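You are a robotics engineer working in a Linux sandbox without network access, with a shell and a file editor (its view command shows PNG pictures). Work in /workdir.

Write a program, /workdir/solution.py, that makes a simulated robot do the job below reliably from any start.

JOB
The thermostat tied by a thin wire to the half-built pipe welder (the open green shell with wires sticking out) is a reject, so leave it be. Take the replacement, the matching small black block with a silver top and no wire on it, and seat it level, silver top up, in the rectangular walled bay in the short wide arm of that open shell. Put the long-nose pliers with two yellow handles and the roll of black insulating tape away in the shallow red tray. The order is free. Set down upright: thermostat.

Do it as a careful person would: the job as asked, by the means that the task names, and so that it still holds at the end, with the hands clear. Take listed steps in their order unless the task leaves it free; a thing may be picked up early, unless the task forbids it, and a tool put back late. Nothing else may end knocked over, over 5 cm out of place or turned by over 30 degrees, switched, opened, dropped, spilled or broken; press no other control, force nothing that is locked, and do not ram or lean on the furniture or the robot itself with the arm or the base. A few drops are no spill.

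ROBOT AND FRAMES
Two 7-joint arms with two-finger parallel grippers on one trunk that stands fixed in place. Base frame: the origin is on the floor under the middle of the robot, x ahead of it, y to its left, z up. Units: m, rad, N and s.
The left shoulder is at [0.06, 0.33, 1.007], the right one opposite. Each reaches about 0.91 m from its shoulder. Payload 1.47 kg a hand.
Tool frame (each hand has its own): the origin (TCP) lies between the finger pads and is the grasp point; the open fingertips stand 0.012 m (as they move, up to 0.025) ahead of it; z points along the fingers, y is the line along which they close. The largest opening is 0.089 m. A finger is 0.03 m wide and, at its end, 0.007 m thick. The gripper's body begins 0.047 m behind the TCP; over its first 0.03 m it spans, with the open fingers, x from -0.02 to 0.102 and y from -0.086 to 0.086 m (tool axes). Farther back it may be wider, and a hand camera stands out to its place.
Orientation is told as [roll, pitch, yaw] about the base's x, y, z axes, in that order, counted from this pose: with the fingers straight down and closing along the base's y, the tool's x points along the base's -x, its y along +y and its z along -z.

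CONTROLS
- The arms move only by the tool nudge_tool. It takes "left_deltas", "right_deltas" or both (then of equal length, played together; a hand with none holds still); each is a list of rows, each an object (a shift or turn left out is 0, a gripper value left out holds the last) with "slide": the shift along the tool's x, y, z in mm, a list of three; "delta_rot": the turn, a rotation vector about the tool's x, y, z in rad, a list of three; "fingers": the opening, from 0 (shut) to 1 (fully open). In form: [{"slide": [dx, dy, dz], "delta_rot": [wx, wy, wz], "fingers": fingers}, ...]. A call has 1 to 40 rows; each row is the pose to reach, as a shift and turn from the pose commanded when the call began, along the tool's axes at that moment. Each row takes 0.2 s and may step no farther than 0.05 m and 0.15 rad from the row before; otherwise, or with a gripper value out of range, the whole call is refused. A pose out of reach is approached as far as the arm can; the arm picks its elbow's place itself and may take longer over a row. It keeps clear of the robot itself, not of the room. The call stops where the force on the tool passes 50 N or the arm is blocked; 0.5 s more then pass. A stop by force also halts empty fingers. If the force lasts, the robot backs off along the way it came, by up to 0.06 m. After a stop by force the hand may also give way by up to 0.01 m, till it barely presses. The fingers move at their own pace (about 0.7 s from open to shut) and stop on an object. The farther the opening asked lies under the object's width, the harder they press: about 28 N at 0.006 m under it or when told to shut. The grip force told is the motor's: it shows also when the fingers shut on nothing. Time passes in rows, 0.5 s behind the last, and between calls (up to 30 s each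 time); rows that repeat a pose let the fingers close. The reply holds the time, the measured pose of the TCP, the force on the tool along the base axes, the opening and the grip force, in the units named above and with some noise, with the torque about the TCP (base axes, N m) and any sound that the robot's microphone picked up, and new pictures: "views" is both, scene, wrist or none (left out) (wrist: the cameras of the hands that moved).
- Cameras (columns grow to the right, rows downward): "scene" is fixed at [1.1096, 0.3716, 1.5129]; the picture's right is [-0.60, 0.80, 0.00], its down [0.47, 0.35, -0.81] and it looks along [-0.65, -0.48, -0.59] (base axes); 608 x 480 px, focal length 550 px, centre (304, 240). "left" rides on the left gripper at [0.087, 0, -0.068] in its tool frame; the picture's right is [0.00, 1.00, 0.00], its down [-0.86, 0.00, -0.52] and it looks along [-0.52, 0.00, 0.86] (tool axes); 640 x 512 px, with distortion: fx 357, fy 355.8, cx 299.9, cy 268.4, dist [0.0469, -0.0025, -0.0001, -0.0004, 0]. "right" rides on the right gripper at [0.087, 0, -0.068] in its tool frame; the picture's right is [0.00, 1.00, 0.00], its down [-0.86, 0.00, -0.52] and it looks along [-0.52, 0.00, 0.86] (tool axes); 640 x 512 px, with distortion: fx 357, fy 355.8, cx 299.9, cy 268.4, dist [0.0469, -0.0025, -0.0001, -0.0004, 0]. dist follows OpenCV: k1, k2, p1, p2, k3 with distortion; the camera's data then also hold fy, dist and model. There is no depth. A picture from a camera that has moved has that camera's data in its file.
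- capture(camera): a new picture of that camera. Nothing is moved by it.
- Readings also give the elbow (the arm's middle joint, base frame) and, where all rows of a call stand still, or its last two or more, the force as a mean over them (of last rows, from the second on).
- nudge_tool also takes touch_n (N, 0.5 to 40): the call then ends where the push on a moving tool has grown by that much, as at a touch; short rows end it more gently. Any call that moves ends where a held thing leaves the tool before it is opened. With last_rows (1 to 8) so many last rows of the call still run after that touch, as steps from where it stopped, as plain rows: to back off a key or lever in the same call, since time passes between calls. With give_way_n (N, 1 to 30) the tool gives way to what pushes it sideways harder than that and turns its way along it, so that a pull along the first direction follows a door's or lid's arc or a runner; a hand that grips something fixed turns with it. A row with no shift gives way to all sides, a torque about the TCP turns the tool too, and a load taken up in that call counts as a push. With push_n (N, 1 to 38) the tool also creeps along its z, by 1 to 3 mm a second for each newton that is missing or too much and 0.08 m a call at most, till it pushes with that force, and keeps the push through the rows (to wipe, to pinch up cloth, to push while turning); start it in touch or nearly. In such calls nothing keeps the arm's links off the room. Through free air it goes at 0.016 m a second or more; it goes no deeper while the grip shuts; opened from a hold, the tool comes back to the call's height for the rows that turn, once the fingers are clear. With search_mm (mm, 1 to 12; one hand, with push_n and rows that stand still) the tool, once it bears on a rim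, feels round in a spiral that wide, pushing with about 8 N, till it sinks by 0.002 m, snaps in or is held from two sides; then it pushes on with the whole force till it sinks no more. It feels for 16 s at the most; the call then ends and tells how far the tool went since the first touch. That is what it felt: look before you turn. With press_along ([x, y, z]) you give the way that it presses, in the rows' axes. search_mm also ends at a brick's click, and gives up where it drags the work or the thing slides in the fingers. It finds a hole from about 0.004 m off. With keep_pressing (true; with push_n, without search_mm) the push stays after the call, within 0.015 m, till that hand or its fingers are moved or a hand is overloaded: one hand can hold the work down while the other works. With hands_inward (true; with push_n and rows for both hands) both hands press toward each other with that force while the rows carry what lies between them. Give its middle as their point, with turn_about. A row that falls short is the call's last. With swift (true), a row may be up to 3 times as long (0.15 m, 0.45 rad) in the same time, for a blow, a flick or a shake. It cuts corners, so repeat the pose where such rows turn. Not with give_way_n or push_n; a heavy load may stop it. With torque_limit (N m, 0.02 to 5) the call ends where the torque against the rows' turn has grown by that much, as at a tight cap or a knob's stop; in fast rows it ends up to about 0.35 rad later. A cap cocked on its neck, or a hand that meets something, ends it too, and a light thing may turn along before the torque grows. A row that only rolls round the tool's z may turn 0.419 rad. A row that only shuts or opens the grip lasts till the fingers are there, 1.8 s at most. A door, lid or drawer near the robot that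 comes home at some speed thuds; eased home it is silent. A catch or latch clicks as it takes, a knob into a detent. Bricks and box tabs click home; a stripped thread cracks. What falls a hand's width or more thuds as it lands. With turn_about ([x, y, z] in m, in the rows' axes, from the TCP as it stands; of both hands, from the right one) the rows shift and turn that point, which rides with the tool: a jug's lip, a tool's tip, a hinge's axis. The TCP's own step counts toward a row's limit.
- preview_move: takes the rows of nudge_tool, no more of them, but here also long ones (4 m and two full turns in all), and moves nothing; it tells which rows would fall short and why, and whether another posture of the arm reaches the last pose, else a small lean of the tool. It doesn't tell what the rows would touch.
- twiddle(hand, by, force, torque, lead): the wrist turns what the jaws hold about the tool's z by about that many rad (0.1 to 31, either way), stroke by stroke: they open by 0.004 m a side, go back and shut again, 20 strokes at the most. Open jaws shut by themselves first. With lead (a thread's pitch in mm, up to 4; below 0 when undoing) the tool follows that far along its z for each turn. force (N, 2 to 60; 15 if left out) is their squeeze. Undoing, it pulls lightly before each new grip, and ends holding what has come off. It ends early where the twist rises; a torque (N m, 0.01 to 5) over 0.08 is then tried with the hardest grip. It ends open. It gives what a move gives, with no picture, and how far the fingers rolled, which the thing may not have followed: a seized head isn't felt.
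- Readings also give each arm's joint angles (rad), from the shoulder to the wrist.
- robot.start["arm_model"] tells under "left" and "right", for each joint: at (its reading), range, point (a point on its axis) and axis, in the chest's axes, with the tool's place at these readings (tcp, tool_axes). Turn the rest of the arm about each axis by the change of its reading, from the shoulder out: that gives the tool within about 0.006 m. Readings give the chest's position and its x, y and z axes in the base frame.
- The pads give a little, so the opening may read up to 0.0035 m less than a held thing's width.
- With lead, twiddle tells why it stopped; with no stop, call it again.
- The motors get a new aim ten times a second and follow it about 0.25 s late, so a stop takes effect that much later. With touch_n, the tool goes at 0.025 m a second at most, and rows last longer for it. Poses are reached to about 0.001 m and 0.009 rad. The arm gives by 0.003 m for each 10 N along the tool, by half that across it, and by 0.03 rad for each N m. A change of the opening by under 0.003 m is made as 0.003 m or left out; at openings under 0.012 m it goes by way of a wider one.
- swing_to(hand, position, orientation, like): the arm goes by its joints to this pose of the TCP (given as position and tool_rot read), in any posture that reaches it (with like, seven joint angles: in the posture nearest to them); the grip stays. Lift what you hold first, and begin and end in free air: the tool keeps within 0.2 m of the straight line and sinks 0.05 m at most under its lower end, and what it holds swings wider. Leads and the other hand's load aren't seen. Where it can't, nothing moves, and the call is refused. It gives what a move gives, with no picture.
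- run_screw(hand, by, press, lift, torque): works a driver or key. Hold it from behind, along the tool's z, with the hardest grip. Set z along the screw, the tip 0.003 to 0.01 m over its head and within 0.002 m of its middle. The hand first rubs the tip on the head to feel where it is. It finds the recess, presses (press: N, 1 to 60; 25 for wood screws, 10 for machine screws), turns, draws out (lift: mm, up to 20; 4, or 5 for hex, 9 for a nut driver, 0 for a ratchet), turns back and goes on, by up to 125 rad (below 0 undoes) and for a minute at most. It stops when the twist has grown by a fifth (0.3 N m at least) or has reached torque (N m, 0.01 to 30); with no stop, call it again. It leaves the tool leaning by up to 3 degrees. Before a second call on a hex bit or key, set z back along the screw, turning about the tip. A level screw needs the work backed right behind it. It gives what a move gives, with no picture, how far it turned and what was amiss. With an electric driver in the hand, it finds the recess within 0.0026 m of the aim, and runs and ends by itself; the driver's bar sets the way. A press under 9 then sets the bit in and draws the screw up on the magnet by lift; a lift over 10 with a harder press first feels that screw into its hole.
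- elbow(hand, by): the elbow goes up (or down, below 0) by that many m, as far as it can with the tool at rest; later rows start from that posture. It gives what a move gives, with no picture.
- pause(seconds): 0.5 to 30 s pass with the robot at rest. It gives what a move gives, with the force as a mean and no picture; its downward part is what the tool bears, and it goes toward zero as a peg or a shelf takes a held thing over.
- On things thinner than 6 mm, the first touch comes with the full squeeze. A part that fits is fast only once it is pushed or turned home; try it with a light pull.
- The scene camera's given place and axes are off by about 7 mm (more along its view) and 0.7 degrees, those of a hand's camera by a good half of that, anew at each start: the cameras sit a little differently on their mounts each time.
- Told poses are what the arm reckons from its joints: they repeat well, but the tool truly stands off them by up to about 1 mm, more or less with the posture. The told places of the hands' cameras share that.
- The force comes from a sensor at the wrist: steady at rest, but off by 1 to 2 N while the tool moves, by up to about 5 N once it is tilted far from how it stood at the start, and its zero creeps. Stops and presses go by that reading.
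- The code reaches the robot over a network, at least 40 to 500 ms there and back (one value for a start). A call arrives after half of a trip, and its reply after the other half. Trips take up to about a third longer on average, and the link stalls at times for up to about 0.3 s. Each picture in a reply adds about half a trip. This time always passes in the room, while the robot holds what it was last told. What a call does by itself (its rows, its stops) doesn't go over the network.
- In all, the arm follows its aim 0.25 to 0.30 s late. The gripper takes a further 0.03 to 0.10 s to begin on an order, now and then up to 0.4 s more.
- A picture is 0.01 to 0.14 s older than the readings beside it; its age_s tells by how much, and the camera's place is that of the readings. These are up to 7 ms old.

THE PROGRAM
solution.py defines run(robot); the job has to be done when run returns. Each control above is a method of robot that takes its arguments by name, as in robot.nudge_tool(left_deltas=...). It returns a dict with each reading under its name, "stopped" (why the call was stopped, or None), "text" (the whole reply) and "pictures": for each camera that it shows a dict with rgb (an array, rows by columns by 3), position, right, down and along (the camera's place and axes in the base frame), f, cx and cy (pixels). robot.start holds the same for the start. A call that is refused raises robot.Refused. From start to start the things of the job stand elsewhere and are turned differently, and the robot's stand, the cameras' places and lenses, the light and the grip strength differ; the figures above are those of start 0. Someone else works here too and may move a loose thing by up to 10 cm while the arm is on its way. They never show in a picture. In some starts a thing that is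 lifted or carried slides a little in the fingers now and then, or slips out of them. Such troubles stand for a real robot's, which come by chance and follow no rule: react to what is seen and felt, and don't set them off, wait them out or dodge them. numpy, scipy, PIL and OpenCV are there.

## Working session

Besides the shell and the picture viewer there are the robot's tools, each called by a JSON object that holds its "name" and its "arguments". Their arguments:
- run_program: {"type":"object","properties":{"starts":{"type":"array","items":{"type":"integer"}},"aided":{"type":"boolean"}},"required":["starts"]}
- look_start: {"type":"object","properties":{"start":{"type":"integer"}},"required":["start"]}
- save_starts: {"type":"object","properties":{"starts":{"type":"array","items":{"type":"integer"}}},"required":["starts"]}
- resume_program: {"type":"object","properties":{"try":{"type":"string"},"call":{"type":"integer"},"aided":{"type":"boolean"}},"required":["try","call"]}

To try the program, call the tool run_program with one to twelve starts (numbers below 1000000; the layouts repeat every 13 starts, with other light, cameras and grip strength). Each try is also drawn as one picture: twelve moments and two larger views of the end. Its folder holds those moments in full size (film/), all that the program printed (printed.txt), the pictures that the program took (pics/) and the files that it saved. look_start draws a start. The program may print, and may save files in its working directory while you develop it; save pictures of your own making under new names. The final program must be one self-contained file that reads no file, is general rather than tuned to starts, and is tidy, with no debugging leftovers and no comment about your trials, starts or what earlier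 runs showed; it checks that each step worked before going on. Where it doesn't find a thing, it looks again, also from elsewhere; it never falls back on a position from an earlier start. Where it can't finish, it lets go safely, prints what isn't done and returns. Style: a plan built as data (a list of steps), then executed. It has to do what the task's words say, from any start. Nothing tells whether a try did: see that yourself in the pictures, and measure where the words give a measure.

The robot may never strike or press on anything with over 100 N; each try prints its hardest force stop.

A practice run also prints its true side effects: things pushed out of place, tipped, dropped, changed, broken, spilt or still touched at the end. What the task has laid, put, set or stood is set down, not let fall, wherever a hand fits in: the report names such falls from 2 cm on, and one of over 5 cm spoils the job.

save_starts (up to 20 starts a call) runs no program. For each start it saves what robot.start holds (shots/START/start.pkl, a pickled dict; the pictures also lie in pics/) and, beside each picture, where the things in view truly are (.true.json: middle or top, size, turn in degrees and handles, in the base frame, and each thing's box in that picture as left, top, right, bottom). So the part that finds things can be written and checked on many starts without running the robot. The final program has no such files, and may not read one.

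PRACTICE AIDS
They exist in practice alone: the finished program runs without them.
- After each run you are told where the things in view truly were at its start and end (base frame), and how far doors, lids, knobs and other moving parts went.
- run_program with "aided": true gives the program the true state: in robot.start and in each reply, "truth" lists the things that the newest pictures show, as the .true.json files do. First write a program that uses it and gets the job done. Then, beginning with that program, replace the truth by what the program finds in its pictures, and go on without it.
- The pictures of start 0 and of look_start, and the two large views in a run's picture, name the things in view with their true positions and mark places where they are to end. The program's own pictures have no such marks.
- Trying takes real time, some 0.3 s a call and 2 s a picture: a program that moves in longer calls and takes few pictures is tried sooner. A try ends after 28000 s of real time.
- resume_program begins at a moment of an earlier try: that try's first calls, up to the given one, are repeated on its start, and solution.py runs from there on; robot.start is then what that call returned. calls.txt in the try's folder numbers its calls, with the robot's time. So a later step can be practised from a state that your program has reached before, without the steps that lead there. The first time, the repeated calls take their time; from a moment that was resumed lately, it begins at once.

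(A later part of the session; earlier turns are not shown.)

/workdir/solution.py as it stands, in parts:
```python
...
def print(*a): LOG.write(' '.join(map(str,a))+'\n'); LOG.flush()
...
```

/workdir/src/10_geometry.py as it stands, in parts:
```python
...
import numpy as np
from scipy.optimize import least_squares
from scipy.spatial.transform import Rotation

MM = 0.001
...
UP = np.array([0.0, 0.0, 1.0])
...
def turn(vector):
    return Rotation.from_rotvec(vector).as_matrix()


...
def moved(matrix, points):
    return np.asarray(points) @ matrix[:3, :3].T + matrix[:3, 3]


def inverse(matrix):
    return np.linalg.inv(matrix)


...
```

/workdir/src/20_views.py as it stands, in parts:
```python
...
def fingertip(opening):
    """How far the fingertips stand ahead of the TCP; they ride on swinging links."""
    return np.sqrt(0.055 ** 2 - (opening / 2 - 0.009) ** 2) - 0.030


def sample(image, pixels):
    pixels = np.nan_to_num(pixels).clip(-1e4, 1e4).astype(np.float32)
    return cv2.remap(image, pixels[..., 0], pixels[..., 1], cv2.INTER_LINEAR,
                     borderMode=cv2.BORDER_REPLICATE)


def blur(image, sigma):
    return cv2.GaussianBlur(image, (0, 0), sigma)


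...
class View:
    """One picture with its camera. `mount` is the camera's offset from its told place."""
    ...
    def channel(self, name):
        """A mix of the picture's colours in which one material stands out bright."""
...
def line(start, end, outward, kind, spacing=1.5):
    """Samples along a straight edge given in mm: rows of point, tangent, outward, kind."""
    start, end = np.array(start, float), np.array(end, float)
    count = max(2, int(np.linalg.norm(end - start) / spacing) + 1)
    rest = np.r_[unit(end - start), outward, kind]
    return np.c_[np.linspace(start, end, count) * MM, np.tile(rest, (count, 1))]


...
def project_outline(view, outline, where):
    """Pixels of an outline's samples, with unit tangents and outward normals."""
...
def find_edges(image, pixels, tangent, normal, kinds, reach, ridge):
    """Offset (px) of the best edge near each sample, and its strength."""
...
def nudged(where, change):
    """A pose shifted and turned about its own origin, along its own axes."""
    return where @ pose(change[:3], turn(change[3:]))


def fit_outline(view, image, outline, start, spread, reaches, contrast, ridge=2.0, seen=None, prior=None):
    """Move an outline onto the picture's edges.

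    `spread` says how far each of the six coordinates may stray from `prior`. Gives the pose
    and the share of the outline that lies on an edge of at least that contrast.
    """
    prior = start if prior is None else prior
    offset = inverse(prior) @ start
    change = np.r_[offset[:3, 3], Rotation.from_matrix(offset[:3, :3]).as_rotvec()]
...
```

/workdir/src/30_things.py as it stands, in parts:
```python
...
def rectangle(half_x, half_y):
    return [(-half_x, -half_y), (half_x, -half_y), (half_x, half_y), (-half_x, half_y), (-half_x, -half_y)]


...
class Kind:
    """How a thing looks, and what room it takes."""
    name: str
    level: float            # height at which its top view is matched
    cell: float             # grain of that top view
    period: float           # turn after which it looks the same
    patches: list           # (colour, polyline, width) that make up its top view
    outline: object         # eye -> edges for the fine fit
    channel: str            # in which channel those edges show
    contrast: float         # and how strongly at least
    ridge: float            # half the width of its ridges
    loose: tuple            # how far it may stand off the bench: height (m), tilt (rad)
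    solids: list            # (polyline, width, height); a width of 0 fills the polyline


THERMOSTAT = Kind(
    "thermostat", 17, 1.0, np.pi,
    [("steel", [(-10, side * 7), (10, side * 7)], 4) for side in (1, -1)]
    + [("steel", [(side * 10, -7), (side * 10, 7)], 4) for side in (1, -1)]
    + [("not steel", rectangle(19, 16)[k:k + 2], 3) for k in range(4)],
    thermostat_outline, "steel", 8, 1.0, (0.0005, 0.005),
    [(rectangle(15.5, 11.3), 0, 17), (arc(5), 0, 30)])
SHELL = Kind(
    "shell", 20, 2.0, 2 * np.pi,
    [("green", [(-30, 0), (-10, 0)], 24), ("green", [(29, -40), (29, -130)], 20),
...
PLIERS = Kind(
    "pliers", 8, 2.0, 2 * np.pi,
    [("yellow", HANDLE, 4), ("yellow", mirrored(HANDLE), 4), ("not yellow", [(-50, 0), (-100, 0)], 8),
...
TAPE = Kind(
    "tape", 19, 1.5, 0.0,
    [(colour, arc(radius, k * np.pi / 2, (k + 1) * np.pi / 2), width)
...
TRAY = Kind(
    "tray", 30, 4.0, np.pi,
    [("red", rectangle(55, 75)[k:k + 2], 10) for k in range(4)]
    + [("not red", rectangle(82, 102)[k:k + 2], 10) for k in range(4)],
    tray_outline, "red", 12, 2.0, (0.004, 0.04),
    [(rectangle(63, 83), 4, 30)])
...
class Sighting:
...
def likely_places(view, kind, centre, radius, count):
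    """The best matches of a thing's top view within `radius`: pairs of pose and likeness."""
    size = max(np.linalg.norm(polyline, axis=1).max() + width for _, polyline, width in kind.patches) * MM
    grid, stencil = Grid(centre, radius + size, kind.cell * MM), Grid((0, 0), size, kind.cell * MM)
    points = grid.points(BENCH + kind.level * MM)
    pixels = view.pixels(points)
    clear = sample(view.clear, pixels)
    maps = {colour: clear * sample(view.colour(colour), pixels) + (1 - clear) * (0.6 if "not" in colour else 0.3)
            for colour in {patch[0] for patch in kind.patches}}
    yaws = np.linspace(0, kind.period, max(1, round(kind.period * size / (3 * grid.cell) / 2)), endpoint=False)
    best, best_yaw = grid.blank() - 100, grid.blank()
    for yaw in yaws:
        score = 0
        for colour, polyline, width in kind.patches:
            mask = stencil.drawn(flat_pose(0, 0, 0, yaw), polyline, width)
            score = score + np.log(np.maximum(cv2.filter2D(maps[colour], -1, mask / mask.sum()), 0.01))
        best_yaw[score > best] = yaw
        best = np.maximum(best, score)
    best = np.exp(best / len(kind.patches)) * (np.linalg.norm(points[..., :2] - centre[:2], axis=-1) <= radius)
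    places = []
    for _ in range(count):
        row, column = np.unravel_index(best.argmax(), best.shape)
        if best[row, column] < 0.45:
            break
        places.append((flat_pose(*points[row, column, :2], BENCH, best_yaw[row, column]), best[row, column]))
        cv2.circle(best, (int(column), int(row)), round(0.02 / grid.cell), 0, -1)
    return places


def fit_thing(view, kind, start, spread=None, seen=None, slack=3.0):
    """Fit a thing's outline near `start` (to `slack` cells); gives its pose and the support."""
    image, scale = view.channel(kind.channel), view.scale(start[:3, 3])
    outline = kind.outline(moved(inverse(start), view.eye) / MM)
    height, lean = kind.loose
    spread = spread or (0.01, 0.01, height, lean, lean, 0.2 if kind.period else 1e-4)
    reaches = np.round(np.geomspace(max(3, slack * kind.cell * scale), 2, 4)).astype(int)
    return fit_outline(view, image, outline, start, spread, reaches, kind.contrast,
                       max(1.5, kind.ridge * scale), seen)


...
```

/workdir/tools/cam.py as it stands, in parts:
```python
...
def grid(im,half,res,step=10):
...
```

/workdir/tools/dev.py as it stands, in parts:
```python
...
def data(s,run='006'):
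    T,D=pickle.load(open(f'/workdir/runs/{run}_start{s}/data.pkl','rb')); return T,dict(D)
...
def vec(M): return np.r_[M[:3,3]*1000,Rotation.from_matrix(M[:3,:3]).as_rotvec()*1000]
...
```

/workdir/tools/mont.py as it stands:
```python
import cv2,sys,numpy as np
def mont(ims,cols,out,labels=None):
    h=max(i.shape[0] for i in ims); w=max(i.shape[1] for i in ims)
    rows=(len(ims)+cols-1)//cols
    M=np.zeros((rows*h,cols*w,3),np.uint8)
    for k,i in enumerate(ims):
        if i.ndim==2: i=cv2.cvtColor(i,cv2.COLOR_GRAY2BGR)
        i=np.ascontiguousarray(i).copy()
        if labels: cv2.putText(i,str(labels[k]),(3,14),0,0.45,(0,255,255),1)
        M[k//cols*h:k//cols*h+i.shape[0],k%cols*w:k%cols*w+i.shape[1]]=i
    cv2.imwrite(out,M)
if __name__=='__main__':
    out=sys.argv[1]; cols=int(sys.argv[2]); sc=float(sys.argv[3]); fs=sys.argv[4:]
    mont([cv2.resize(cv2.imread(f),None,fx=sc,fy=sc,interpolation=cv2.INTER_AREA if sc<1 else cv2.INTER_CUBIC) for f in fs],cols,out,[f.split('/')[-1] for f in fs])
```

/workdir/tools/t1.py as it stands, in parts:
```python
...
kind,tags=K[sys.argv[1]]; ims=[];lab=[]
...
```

View /workdir/view/a.png

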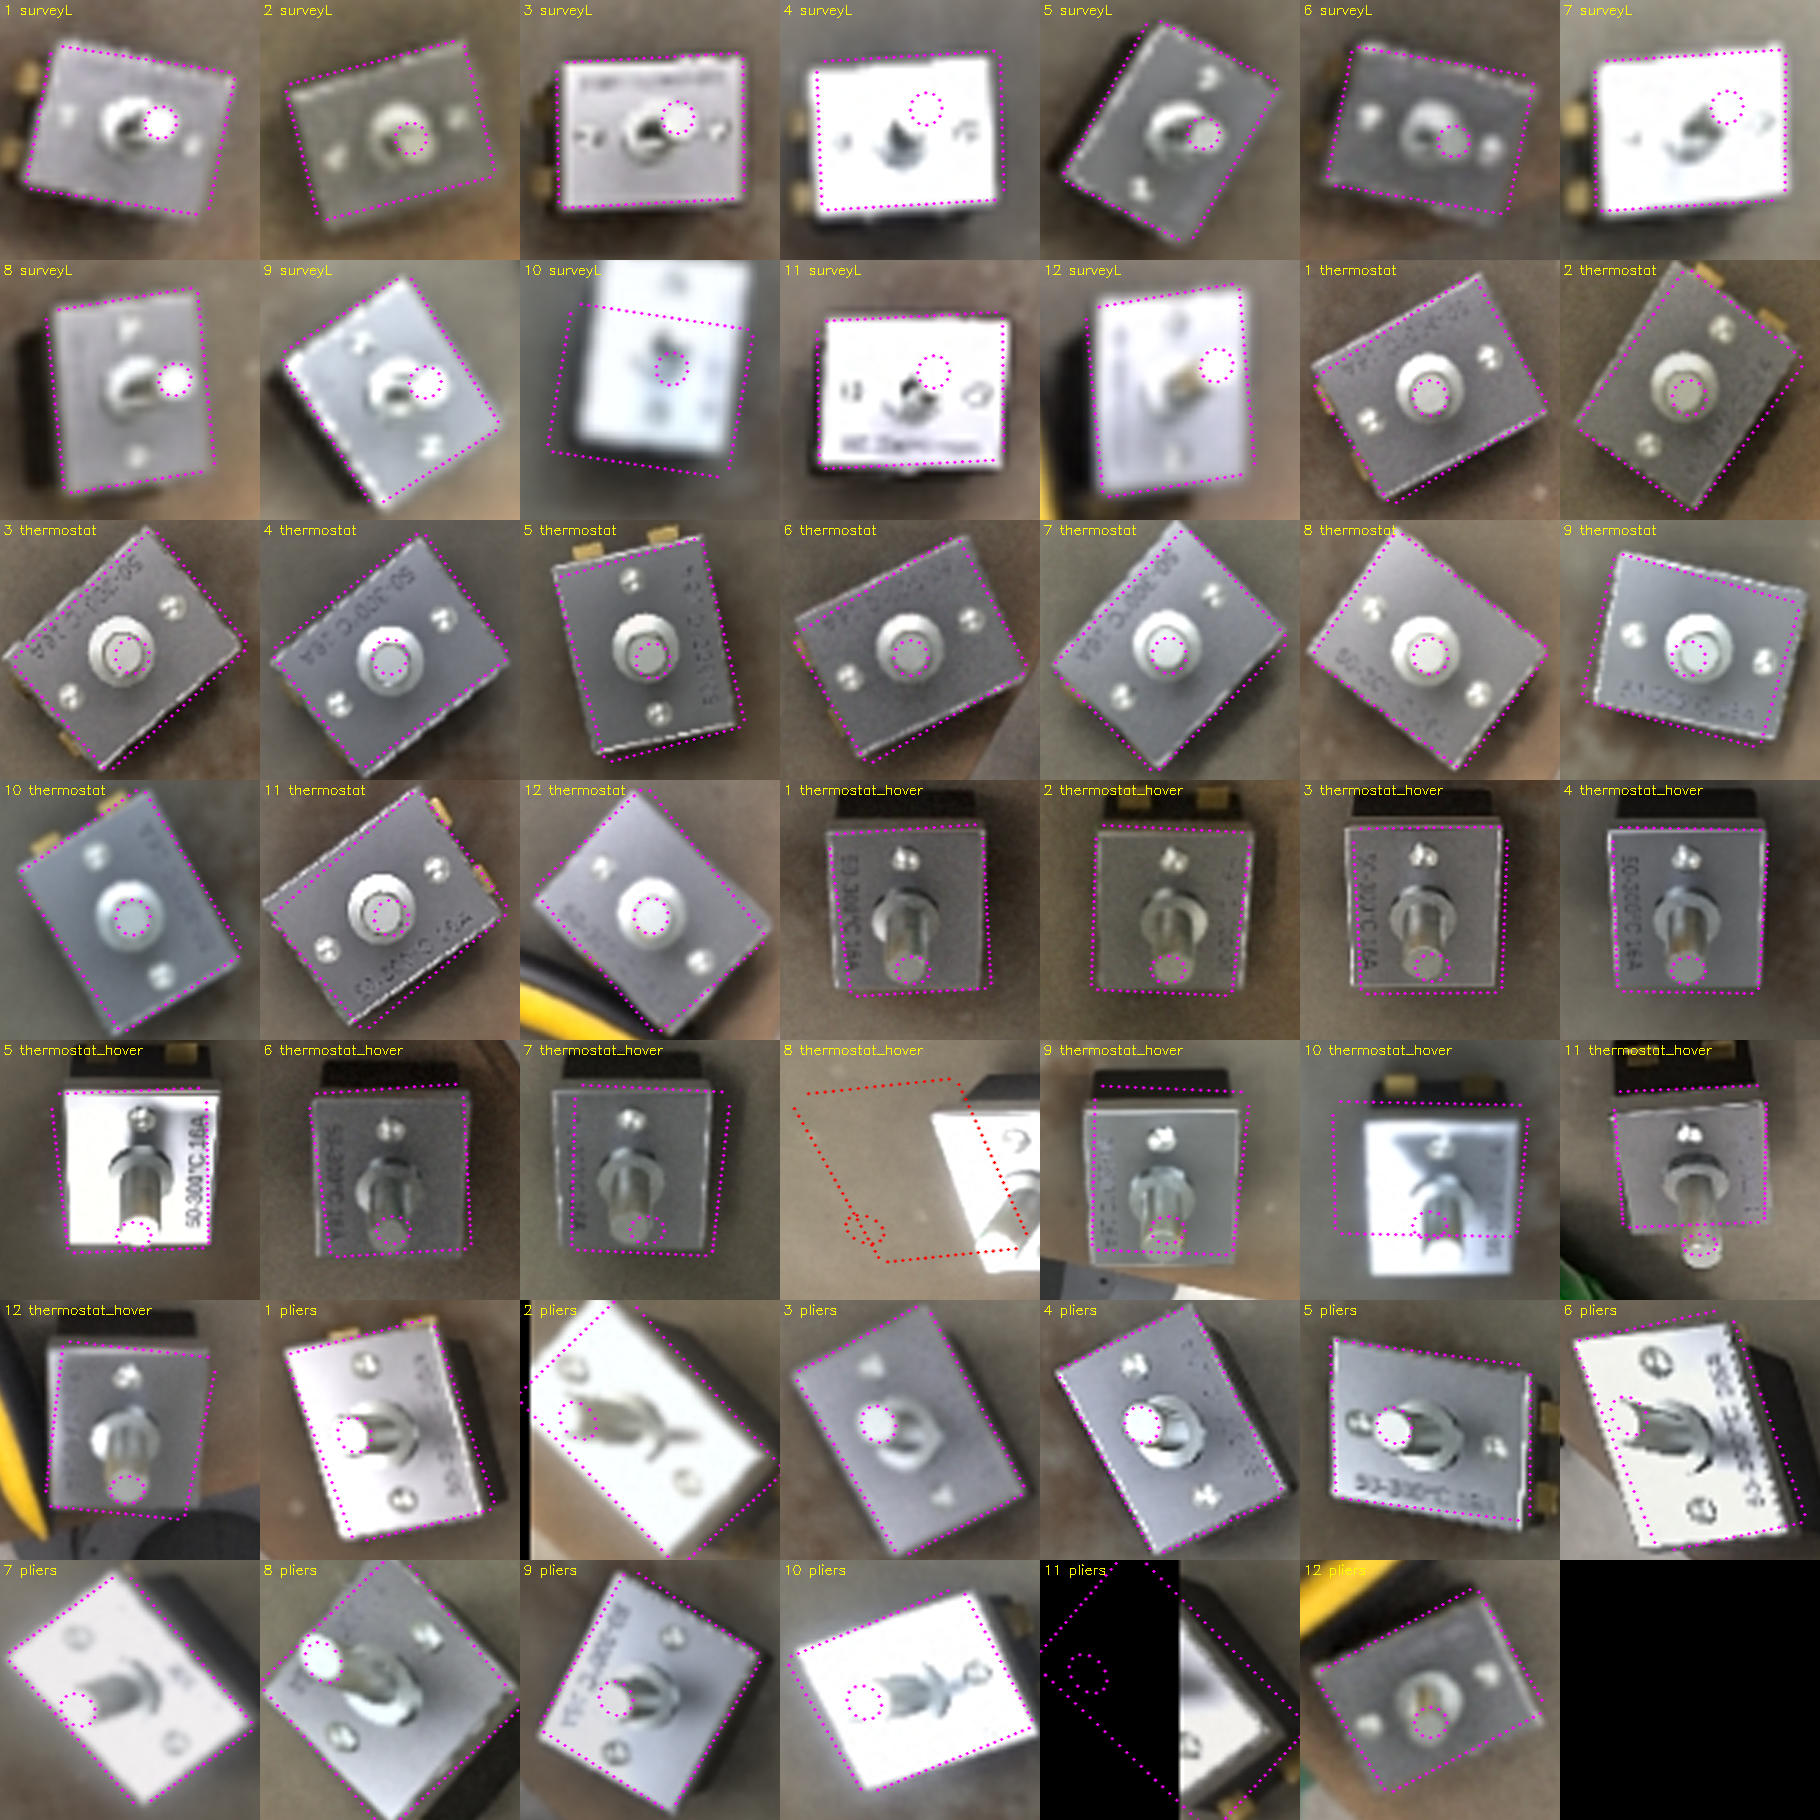

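```bash
cd /workdir; python3 - <<'E'
s=open('src/20_views.py').read()
a=s.index('def fit_outline(')
s=s[:a]+'''def fit_outline(view, image, outline, start, prior, spread, reaches, contrast, ridge=2.0, seen=None):
    """Move an outline from `start` onto the picture's edges.

    `spread` says how far each of the six coordinates may stray from `prior`. Gives the pose
    and the share of the outline that lies on an edge of at least that contrast.
    """
    offset, spread = inverse(prior) @ start, np.array(spread, float)
    change = np.r_[offset[:3, 3], Rotation.from_matrix(offset[:3, :3]).as_rotvec()] / spread
    seen, kinds, support = view.clear if seen is None else seen, outline[:, 9].astype(int), 0.0
    for reach in reaches:
        pixels, tangent, normal = project_outline(view, outline, nudged(prior, change * spread))
        offsets, strength = find_edges(image, pixels, tangent, normal, kinds, reach, ridge)
        visible = sample(seen, pixels[None])[0] > 0.99
        used = visible & (strength > contrast)
        points, normal = outline[used, :3], normal[used]
        targets = pixels[used] + offsets[used, None] * normal

        def misses(x):
            return np.sum((view.pixels(moved(nudged(prior, x * spread), points)) - targets) * normal, axis=1)

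        for _ in range(5):
            miss = misses(change)
            slope = np.array([(misses(change + 0.01 * axis) - miss) / 0.01 for axis in np.eye(6)])
            weight = np.minimum(strength[used] / (3 * contrast), 1) / (1 + (miss / max(0.6, reach / 3)) ** 2)
            change = change - np.linalg.solve((slope * weight) @ slope.T + np.eye(6), slope @ (weight * miss) + change)
        support = np.sum(np.abs(misses(change)) < 1.3) / max(visible.sum(), 0.7 * len(outline))
    return nudged(prior, change * spread), support


def best_pose(view, image, outline, poses, contrast, width, seen=None):
    """Of many poses, the one at which the outline shows best; `width` is that of its edges."""
    def picked(picture, across):
        points = outline[:, :3] + across * outline[:, 6:9]
        return sample(picture, view.pixels(points @ poses[:, :3, :3].transpose(0, 2, 1) + poses[:, None, :3, 3]))

    outer, inner = picked(image, width), picked(image, -width)
    crest = picked(image, 0) - np.maximum(outer, inner)
    response = np.choose(outline[None, :, 9].astype(int), [outer - inner, inner - outer, np.abs(outer - inner), crest])
    return poses[np.argmax(np.sum(np.tanh(response / contrast) * picked(view.clear if seen is None else seen, 0), axis=1))]


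def poses_around(where, spans, step, turns=((0, 0, 0),)):
    """A pose shifted over a grid along its own axes, with each of the turns."""
    ticks = [np.arange(-round(span / step), round(span / step) + 1) * step for span in spans]
    shifts = np.stack(np.meshgrid(*ticks), axis=-1).reshape(-1, 3)
    poses = np.tile(np.eye(4), (len(turns), len(shifts), 1, 1))
    poses[..., :3, :3], poses[..., :3, 3] = turn(np.array(turns, float))[:, None], shifts
    return where @ poses.reshape(-1, 4, 4)
'''
s=s.replace('''def sample(image, pixels):
''','''def sample(image, pixels):
    """A picture's values at a two-dimensional array of pixels."""
''')
open('src/20_views.py','w').write(s)
s=open('src/10_geometry.py').read().replace('from scipy.optimize import least_squares\n','')
open('src/10_geometry.py','w').write(s)
s=open('src/30_things.py').read()
a=s.index('def fit_thing(')
s=s[:a]+'''def fit_thing(view, kind, start, turns=None):
    """Fit a thing's outline near a level pose on the bench; gives its pose and the support."""
    image, scale = view.channel(kind.channel), view.scale(start[:3, 3])
    outline = kind.outline(moved(inverse(start), view.eye) / MM)
    turns = [yaw * UP for yaw in (kind.turns if turns is None else turns)]
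    poses = poses_around(start, (2.5 * kind.cell * MM,) * 2 + (0,), kind.cell * MM / 2, turns)
    start = best_pose(view, blur(image, 1.0), outline, poses, 3 * kind.contrast, kind.ridge * MM)
    outline = kind.outline(moved(inverse(start), view.eye) / MM)
    height, lean = kind.loose
    spread = (0.01, 0.01, height, lean, lean, 0.2 if kind.period else 1e-4)
    reaches = np.round(np.geomspace(max(3, kind.ridge * scale), 2, 3)).astype(int)
    return fit_outline(view, image, outline, start, start, spread, reaches, kind.contrast, max(1.5, kind.ridge * scale))


def sightings(view, kind, centre, radius, count=4):
    """Everything like that thing within `radius` of `centre`, the best first."""
    found = []
    for start, likeness in likely_places(view, kind, np.asarray(centre), radius, count):
        where, support = fit_thing(view, kind, start)
        found.append(Sighting(where, likeness, support))
    return sorted(found, key=lambda sighting: -sighting.quality)
'''
s=s.replace('''    period: float           # turn after which it looks the same
''','''    period: float           # turn after which it looks the same
    turns: tuple            # turns to try about the matched one
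''')
s=s.replace('"thermostat", 17, 1.0, np.pi,','"thermostat", 17, 2.0, np.pi, np.linspace(-1.5, 1.5, 21),')
s=s.replace('"shell", 20, 2.0, 2 * np.pi,','"shell", 20, 3.0, 2 * np.pi, np.linspace(-0.12, 0.12, 9),')
s=s.replace('"pliers", 8, 2.0, 2 * np.pi,','"pliers", 8, 2.5, 2 * np.pi, np.linspace(-0.06, 0.06, 5),')
s=s.replace('"tape", 19, 1.5, 0.0,','"tape", 19, 1.5, 0.0, (0,),')
s=s.replace('"tray", 30, 4.0, np.pi,','"tray", 30, 4.0, np.pi, np.linspace(-0.12, 0.12, 7),')
s=s.replace('thermostat_outline, "steel", 8, 1.0,','thermostat_outline, "steel", 8, 1.5,').replace('tray_outline, "red", 12, 2.0','tray_outline, "red", 12, 4.0')
s=s.replace('''    [("steel", [(-10, side * 7), (10, side * 7)], 4) for side in (1, -1)]
    + [("steel", [(side * 10, -7), (side * 10, 7)], 4) for side in (1, -1)]
    + [("not steel", rectangle(19, 16)[k:k + 2], 3) for k in range(4)],''','''    [("steel", rectangle(11, 8), 2), ("not steel", rectangle(20, 17)[:3], 2), ("not steel", rectangle(20, 17)[2:], 2)],''')
s=s.replace('kind.period * size / (3 * grid.cell) / 2','kind.period * size / (4 * grid.cell)')
open('src/30_things.py','w').write(s)
E
python3 tools/t1.py th
```

```text
surveyL 1 GOOD 1.00 1.00 [-0.2  0.3  0.   0.9] | bad 0.93 0.77 (0.69 0.27) 0.86 0.81 (0.58 0.29) 0.82 0.68 (0.81 0.06)
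surveyL 2 GOOD 1.00 0.98 [ 1.  -0.8  0.1 -0.8] | bad 0.94 0.95 (0.64 0.27) 0.86 0.71 (0.68 0.42) 0.86 0.68 (0.71 0.08)
surveyL 3 GOOD 1.00 1.00 [-2.2  1.  -0.1  0.3] | bad 0.95 0.86 (0.69 0.27) 0.85 0.72 (0.58 0.29) 0.85 0.56 (0.76 0.03)
surveyL 4 GOOD 0.93 0.93 [-2.2  0.7 -0.   0.5] | bad 0.98 0.66 (0.74 0.32) 0.85 0.62 (0.63 0.34) 0.84 0.62 (0.80 0.07)
surveyL 5 GOOD 1.00 1.00 [-0.7  1.   0.  -0.5] | bad 0.96 0.95 (0.64 0.27) 0.84 0.75 (0.68 0.42) 0.86 0.68 (0.71 0.08)
surveyL 6 GOOD 1.00 0.98 [-0.5  1.3  0.  -0.6] | bad 0.95 0.95 (0.64 0.27) 0.83 0.78 (0.68 0.42) 0.85 0.69 (0.76 0.06)
surveyL 7 GOOD 1.00 0.93 [ 1.3 -2.1 -0.  -0.3] | bad 0.94 0.85 (0.69 0.22) 0.86 0.72 (0.58 0.23) 0.87 0.68 (0.74 0.36)
surveyL 8 GOOD 1.00 0.98 [-1.5  3.3 -0.   0.5] | bad 0.92 0.87 (0.69 0.22) 0.87 0.68 (0.74 0.37) 0.84 0.68 (0.58 0.24)
surveyL 9 GOOD 1.00 1.00 [ 1.  -1.5  0.   0. ] | bad 0.84 0.72 (0.58 0.29) 0.95 0.64 (0.70 0.27) 0.82 0.59 (0.76 0.02)
surveyL 10 GOOD 0.93 0.93 [1.  1.4 0.1 0.3] | bad 0.96 0.62 (0.75 0.27) 0.84 0.65 (0.63 0.29) 0.90 0.55 (0.53 0.36)
surveyL 11 GOOD 1.00 0.93 [ 3.1  0.5 -0.1  0. ] | bad 0.88 0.77 (0.53 0.35) 0.96 0.62 (0.75 0.27) 0.85 0.63 (0.54 0.30)
surveyL 12 GOOD 1.00 0.94 [-1.2 -0.6 -0.1 -0.1] | bad 0.95 0.62 (0.75 0.27) 0.86 0.57 (0.63 0.29) 0.85 0.57 (0.52 0.35)
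== surveyL [-0.1   0.38 -0.    0.03] [1.52 1.39 0.05 0.5 ] 44.8s
thermostat 1 GOOD 1.00 0.97 [-0.7  0.4  0.5  0.3] | bad 0.69 0.35 (0.52 -0.02) 0.68 0.31 (0.52 -0.03) 0.69 0.27 (0.50 -0.05)
thermostat 2 GOOD 1.00 0.98 [ 1.1 -0.5  0.6 -0.2] | bad 0.69 0.46 (0.49 0.16) 0.67 0.27 (0.63 0.11) 0.74 0.22 (0.63 0.13)
thermostat 3 GOOD 1.00 0.96 [-2.8  0.4  0.4  0.3] | bad 0.68 0.28 (0.52 -0.04) 0.69 0.27 (0.53 -0.01) 0.69 0.25 (0.53 0.02)
thermostat 4 GOOD 1.00 0.96 [-1.7  0.8  0.6  0.2] | bad 0.70 0.49 (0.59 0.06) 0.70 0.36 (0.59 0.11) 0.69 0.26 (0.57 -0.01)
thermostat 5 GOOD 1.00 0.96 [-0.7  1.6  0.7 -0.1] | bad 0.66 0.45 (0.49 0.07) 0.70 0.29 (0.48 -0.04) 0.65 0.12 (0.48 -0.08)
thermostat 6 GOOD 1.00 0.95 [ 0.4 -0.8  0.5 -0.6] | bad 0.69 0.38 (0.49 0.15) 0.67 0.29 (0.42 -0.00) 0.69 0.20 (0.46 0.00)
thermostat 7 GOOD 1.00 1.00 [ 0.7 -0.7  0.2 -0.4] | bad 0.76 0.47 (0.76 -0.03) 0.70 0.31 (0.74 0.03) 0.70 0.29 (0.68 0.06)
thermostat 8 GOOD 1.00 0.96 [-1.3  1.9  0.7  0.4] | bad 0.67 0.30 (0.53 0.02) 0.68 0.29 (0.51 -0.07) 0.69 0.14 (0.49 -0.09)
thermostat 9 GOOD 1.00 0.97 [ 1.  -1.4  0.8  0.3] | bad 0.66 0.51 (0.54 0.05) 0.66 0.38 (0.55 0.09) 0.68 0.22 (0.52 -0.06)
thermostat 10 GOOD 1.00 0.96 [1.  1.3 0.8 0.3] | bad 0.69 0.33 (0.59 0.08) 0.66 0.23 (0.57 0.03) 0.67 0.18 (0.57 -0.03)
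thermostat 11 GOOD 1.00 0.97 [ 0.5  1.1  0.6 -0.3] | bad 0.68 0.47 (0.59 0.08) 0.75 0.28 (0.59 -0.01) 0.68 0.12 (0.59 -0.06)
thermostat 12 GOOD 1.00 0.98 [-1.4  0.   0.6  0.1] | bad 0.85 0.40 (0.72 -0.05) 0.71 0.38 (0.73 -0.04) 0.69 0.22 (0.54 -0.10)
== thermostat [-0.33  0.36  0.58  0.02] [1.24 0.99 0.17 0.33] 15.1s
thermostat_hover 1 GOOD 0.97 0.86 [-0.3  1.1  0.2  1.2] | bad 0.75 0.44 (0.67 -0.09) 0.67 0.41 (0.53 -0.01) 0.79 0.29 (0.52 0.02)
thermostat_hover 2 GOOD 0.99 0.90 [ 1.1 -0.2  0.1 -0.1] | bad 0.69 0.33 (0.64 0.12) 0.66 0.33 (0.46 0.06) 0.66 0.27 (0.62 0.12)
thermostat_hover 3 GOOD 0.99 0.97 [-2.1  0.7  0.2  0.5] | bad 0.71 0.52 (0.54 0.03) 0.73 0.31 (0.73 0.00) 0.75 0.29 (0.66 -0.09)
thermostat_hover 4 GOOD 1.00 0.78 [-0.8  1.5  0.3  0.5] | bad 0.79 0.38 (0.72 -0.04) 0.71 0.39 (0.59 0.06) 0.75 0.34 (0.78 0.05)
thermostat_hover 5 GOOD 1.00 0.98 [-1.8  2.4 -0.9 -0.5] | bad 0.69 0.61 (0.50 -0.09) 0.68 0.51 (0.50 -0.03) 0.64 0.28 (0.53 0.01)
thermostat_hover 6 GOOD 0.98 0.71 [ 1.2 -0.4  0.3  1.1] | bad 0.82 0.34 (0.46 0.07) 0.64 0.41 (0.44 0.11) 0.64 0.19 (0.47 0.03)
thermostat_hover 7 GOOD 0.90 0.96 [ 0.8 -1.7  1.4 -0.1] | bad 0.86 0.46 (0.75 -0.04) 0.77 0.40 (0.69 0.07) 0.77 0.37 (0.69 -0.12)
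thermostat_hover 8 MISS | bad 1.00 0.89 (0.60 0.00) 0.64 0.38 (0.51 -0.02) 0.68 0.31 (0.55 -0.03)
thermostat_hover 9 GOOD 0.92 0.93 [-0.1 -2.   0.2  0.2] 0.69 0.43 [-12.   -5.4   0.3   2.4] | bad 0.76 0.33 (0.68 -0.09) 0.65 0.20 (0.56 0.04)
thermostat_hover 10 GOOD 0.95 0.71 [-0.   2.   0.1 -0.3] | bad 0.77 0.52 (0.59 0.03) 0.68 0.45 (0.58 0.03) 0.68 0.37 (0.59 0.07)
thermostat_hover 11 GOOD 0.97 0.86 [-0.4 -0.9  0.4 -0.1] | bad 0.79 0.49 (0.59 0.04) 0.67 0.55 (0.57 0.08) 0.65 0.41 (0.57 0.05)
thermostat_hover 12 GOOD 0.98 0.79 [-2.5 -0.1  0.3 -0.2] | bad 0.74 0.59 (0.60 -0.16) 0.73 0.55 (0.60 -0.18) 0.80 0.40 (0.72 -0.05)
== thermostat_hover [-0.45  0.23  0.25  0.19] [1.19 1.37 0.5  0.55] 13.3s
pliers 1 GOOD 1.00 0.97 [-1.8 -0.5 -0.3  0.5] | bad 0.83 0.43 (0.68 -0.08) 0.69 0.35 (0.66 -0.08) 0.69 0.21 (0.54 -0.10)
pliers 2 GOOD 0.95 0.81 [-2.4  2.4 -0.5  0. ] | bad 0.71 0.32 (0.49 -0.01) 0.66 0.33 (0.49 -0.05) 0.71 0.23 (0.46 -0.01)
pliers 3 GOOD 1.00 1.00 [-1.3 -1.9  0.2 -0.1] | bad 0.83 0.38 (0.68 -0.08) 0.73 0.24 (0.69 -0.09) 0.68 0.26 (0.66 -0.08)
pliers 4 GOOD 1.00 1.00 [ 0.3  1.   0.2 -0.1] | bad 0.81 0.45 (0.73 -0.04) 0.70 0.36 (0.71 -0.03) 0.75 0.33 (0.75 -0.04)
pliers 5 GOOD 1.00 1.00 [-1.6  0.8  0.1 -0. ] | bad 0.82 0.43 (0.63 -0.09) 0.71 0.32 (0.49 -0.10) 0.71 0.30 (0.64 -0.08)
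pliers 6 GOOD 0.91 0.73 [-0.7  1.6 -0.6 -0.4] | bad 0.62 0.35 (0.51 0.03) 0.62 0.29 (0.49 -0.01) 0.70 0.24 (0.44 -0.01)
pliers 7 GOOD 0.98 0.97 [-0.1 -0.5 -0.5 -0.8] | bad 0.79 0.55 (0.76 -0.04) 0.86 0.40 (0.70 -0.12) 0.75 0.32 (0.68 -0.13)
pliers 8 GOOD 0.97 0.80 [-1.5  1.4 -0.1  0.8] | bad 0.68 0.30 (0.54 -0.04) 0.68 0.25 (0.54 0.00) 0.61 0.24 (0.54 -0.03)
pliers 9 GOOD 1.00 0.97 [ 0.3  1.1 -0.   0.2] | bad 0.85 0.44 (0.68 -0.09) 0.68 0.39 (0.49 0.01) 0.73 0.35 (0.69 -0.08)
pliers 10 GOOD 0.95 0.94 [-2.2  2.3 -0.  -0. ] | bad 0.67 0.33 (0.59 0.03) 0.65 0.32 (0.59 0.00) 0.71 0.22 (0.55 -0.01)
pliers 11 GOOD 0.68 0.40 [-3.   1.3  0.  -0.1] | bad 0.60 0.39 (0.57 0.01) 0.67 0.35 (0.59 0.04) 0.69 0.28 (0.60 0.01)
pliers 12 GOOD 1.00 0.99 [-0.7 -0.2  0.3 -0.3] | bad 0.85 0.44 (0.70 -0.04) 0.74 0.41 (0.59 -0.03) 0.74 0.32 (0.73 -0.03)
== pliers [-1.23  0.74 -0.11 -0.01] [1.02 1.22 0.3  0.38] 15.5s
```

View /workdir/view/a.png

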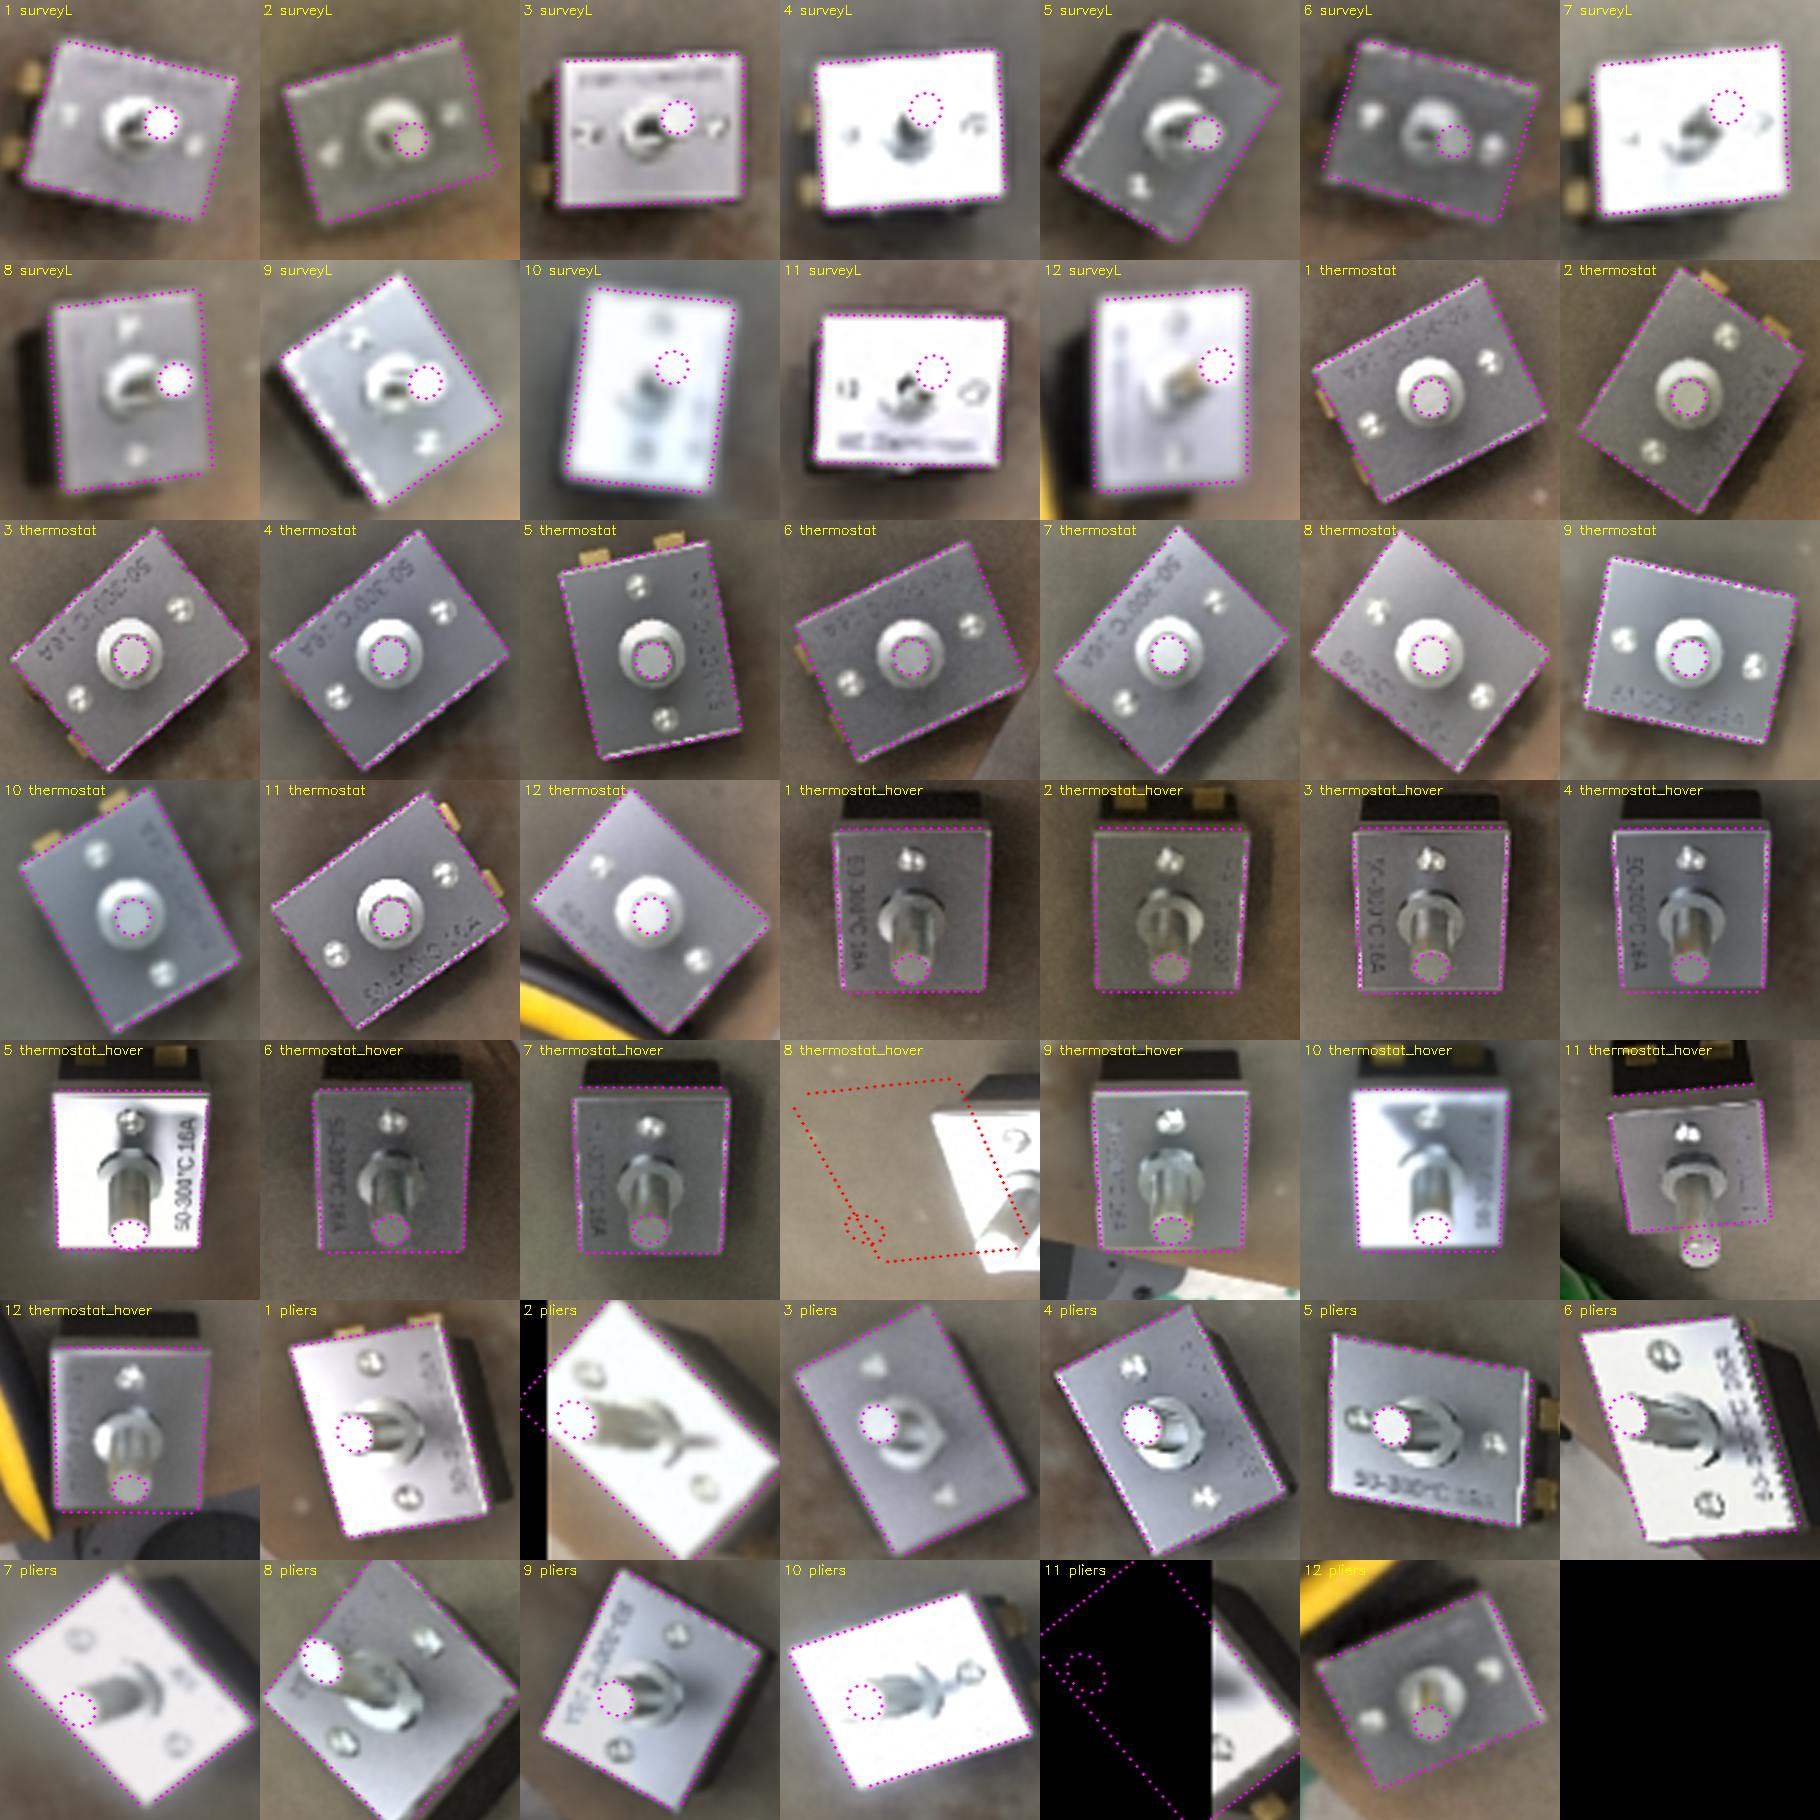

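```bash
cd /workdir; cat > src/40_calibration.py <<'E'


# ---------------------------------------------------------------- where a hand camera really sits

def finger_outline(opening):
    """The edges of both dark fingers as their own camera sees them, in the tool frame."""
    tip, half, edges = fingertip(opening) / MM, opening / 2 / MM, []
    for side in (1, -1):
        for start, end, outward, spacing in (
                ((16.0, 3, -3.0), (16.0, 5.5, -3.0), (0, 0, 1), 0.35),
                ((10, 0, -2.45), (-10, 0, -2.45), (0, -1, 0), 1.5),
                ((-14, 0, -6), (-14, 0, -28), (0, -1, 0), 1.5),
                ((16.6, 6.8, -3), (16.6, 6.8, -11), (0, 1, 0), 1.0),
                ((8.6, 13.8, -13), (8.6, 13.8, -30), (0, 1, 0), 1.5),
                ((8.6, 9, -9.8), (8.6, 10.5, -9.8), (0, 0, 1), 0.35)):
            ends = (np.array([start, end]) + (0, half, tip)) * (1, side, 1)
            edges.append(line(*ends, np.multiply(outward, (1, side, 1)), RISE, spacing))
    return np.vstack(edges)


def camera_mount(picture, opening):
    """The camera's offset from its told place, found from the fingers; and the fit's support."""
    view, outline = View(picture), finger_outline(opening)
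    image = view.channel("grey")
    start = best_pose(view, blur(image, 1.5), outline, poses_around(view.tool, (0.009,) * 3, 0.0012), 15, 0.0006)
    seeming, support = fit_outline(view, image, outline, start, view.tool, [0.007] * 3 + [0.008] * 3, (6, 4, 3, 2), 6)
    return inverse(CAMERA_ON_TOOL) @ inverse(seeming) @ view.told, support
E
cat > tools/t2.py <<'E'
from dev import *
import time
R={}
for s in range(1,13):
    T,D=data(s)
    for tag,r in D.items():
        for c,p in r['pictures'].items():
            if c=='scene': continue
            m,sup=camera_mount(p,r[c+'_gripper_width']); R[s,c,tag]=m,sup
    for c in('left','right'):
        X=np.array([vec(m) for k,(m,sup) in R.items() if k[:2]==(s,c) and k[2]!='start']); print(s,c[0],np.median(X,0).round(1),X.std(0).round(1),np.array([sup for k,(m,sup) in R.items() if k[:2]==(s,c)]).round(1))
pickle.dump(R,open('view/mounts.pkl','wb'))
E
time python3 tools/t2.py
```

```text
1 l [ 1.5 -0.7 -4.6 -0.4  4.2 -3.3] [0.2 0.5 0.6 1.2 2.3 2.1] [0.9 0.9 0.9 0.8 0.7 1.  0.9]
1 r [ 1.  -2.   1.4  1.  -1.3 -0.5] [0.  0.  0.  0.4 0.2 0.6] [0.9 0.8 0.9 0.8 0.8]
2 l [-1.4  2.2 -3.2 -0.1  3.7 -6.9] [0.1 0.1 0.1 0.6 1.3 0.3] [0.9 0.8 0.9 0.8 0.8 1.  0.8]
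2 r [ 0.5  0.6 -0.3  1.4 -4.8 -2.4] [0.1 0.1 0.3 0.5 0.9 0.6] [0.8 0.8 0.9 0.8 0.7]
3 l [-2.5  3.7 -4.6  0.1  3.9 -3.3] [0.6 0.5 4.9 0.7 1.3 5.7] [0.9 0.8 0.9 0.8 0.4 1.  0.9]
3 r [-0.1  1.2 -1.7  3.   3.8  6.7] [0.  0.1 0.3 1.2 0.6 0.6] [0.9 0.9 0.9 0.8 0.7]
4 l [ 1.7  0.4  2.8  1.4  1.7 -3.1] [0.9 0.3 3.9 0.8 0.4 9.2] [0.9 0.8 0.9 0.8 0.5 1.  0.9]
4 r [0.5 2.9 9.9 0.6 6.3 1.5] [0.1 0.  0.2 0.3 0.6 0.6] [0.9 0.9 0.8 0.8 0.7]
5 l [-0.1 -6.1  4.4  0.8 -1.2 -4.9] [0.1 0.1 0.2 0.6 0.6 0.3] [0.9 0.8 0.9 0.8 0.8 0.9 1. ]
5 r [ 2.7 -0.8  1.4 -1.   1.4 -0.6] [0.1 0.1 0.2 1.1 0.5 0.3] [0.8 0.9 0.8 0.8 0.7]
6 l [ -0.3  -0.1   1.6   0.8   6.  -10.1] [0.1 0.1 0.1 0.4 0.7 1.1] [0.8 0.8 0.9 0.8 0.8 0.9 0.9]
6 r [-0.4  0.3  2.7 -0.2 -4.2  0.7] [0.1 0.1 0.1 0.8 0.6 0.4] [0.9 0.9 0.9 0.8 0.6]
7 l [ 1.5  1.8  4.  -0.  -1.6 -0.4] [0.2 0.5 0.9 0.6 1.3 1. ] [0.8 0.8 0.9 0.6 0.8 1.  0.9]
7 r [ 0.2 -7.8 -3.4  2.5 -4.   4.6] [0.1 0.1 0.2 1.1 0.6 0.6] [0.8 0.9 0.9 0.8 0.7]
8 l [-2.   1.1  5.1  1.1  7.5 -1.8] [0.2 0.1 0.2 0.7 1.2 0.9] [0.9 0.8 0.9 0.8 0.8 0.9 0.8]
8 r [-0.4 -1.2 -0.7  0.5 -0.5  6.8] [0.1 0.1 0.1 0.6 0.8 0.8] [0.9 0.9 0.9 0.8 0.7]
9 l [-0.7 -2.7 -4.6 -0.3  0.8  3.2] [0.9 0.1 2.5 1.  1.9 8. ] [0.9 0.9 0.9 0.8 0.8 1.  0.5]
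9 r [ 3.4 -0.2  3.7  0.9 -2.7 -0.2] [0.1 0.  0.1 0.3 0.5 0.3] [0.9 0.9 0.9 0.8 0.7]
10 l [-3.6  1.6  0.2  1.   4.1  6.7] [1.2 0.3 2.9 0.8 6.3 2.8] [0.9 0.8 0.9 0.8 0.4 0.9 0.8]
10 r [ 0.6  3.1 -3.2  1.1 -1.1 -1.3] [0.1 0.  0.1 0.4 1.1 0.2] [0.9 0.9 0.9 0.9 0.7]
11 l [-3.7 -0.6  6.4 -1.4  3.9 -3.7] [0.1 0.1 0.2 1.2 0.5 1. ] [0.8 0.8 0.9 0.8 0.7 0.9 0.9]
11 r [-2.2 -2.4 -6.5  0.4 -0.9 -4.7] [0.1 0.1 0.2 0.6 0.8 0.6] [0.9 0.9 0.9 0.8 0.8]
12 l [-2.3  2.6  2.3  0.1  1.4 -5. ] [0.7 0.3 3.5 0.2 1.8 6.7] [0.8 0.8 0.9 0.8 0.4 1.  0.8]
12 r [-6.8  3.9  0.7  0.4 -0.8 -1.3] [0.1 0.1 0.3 0.8 0.8 0.3] [0.8 0.9 0.9 0.9 0.7]
real	1m38.765s
user	1m16.121s
sys	0m25.351s
```

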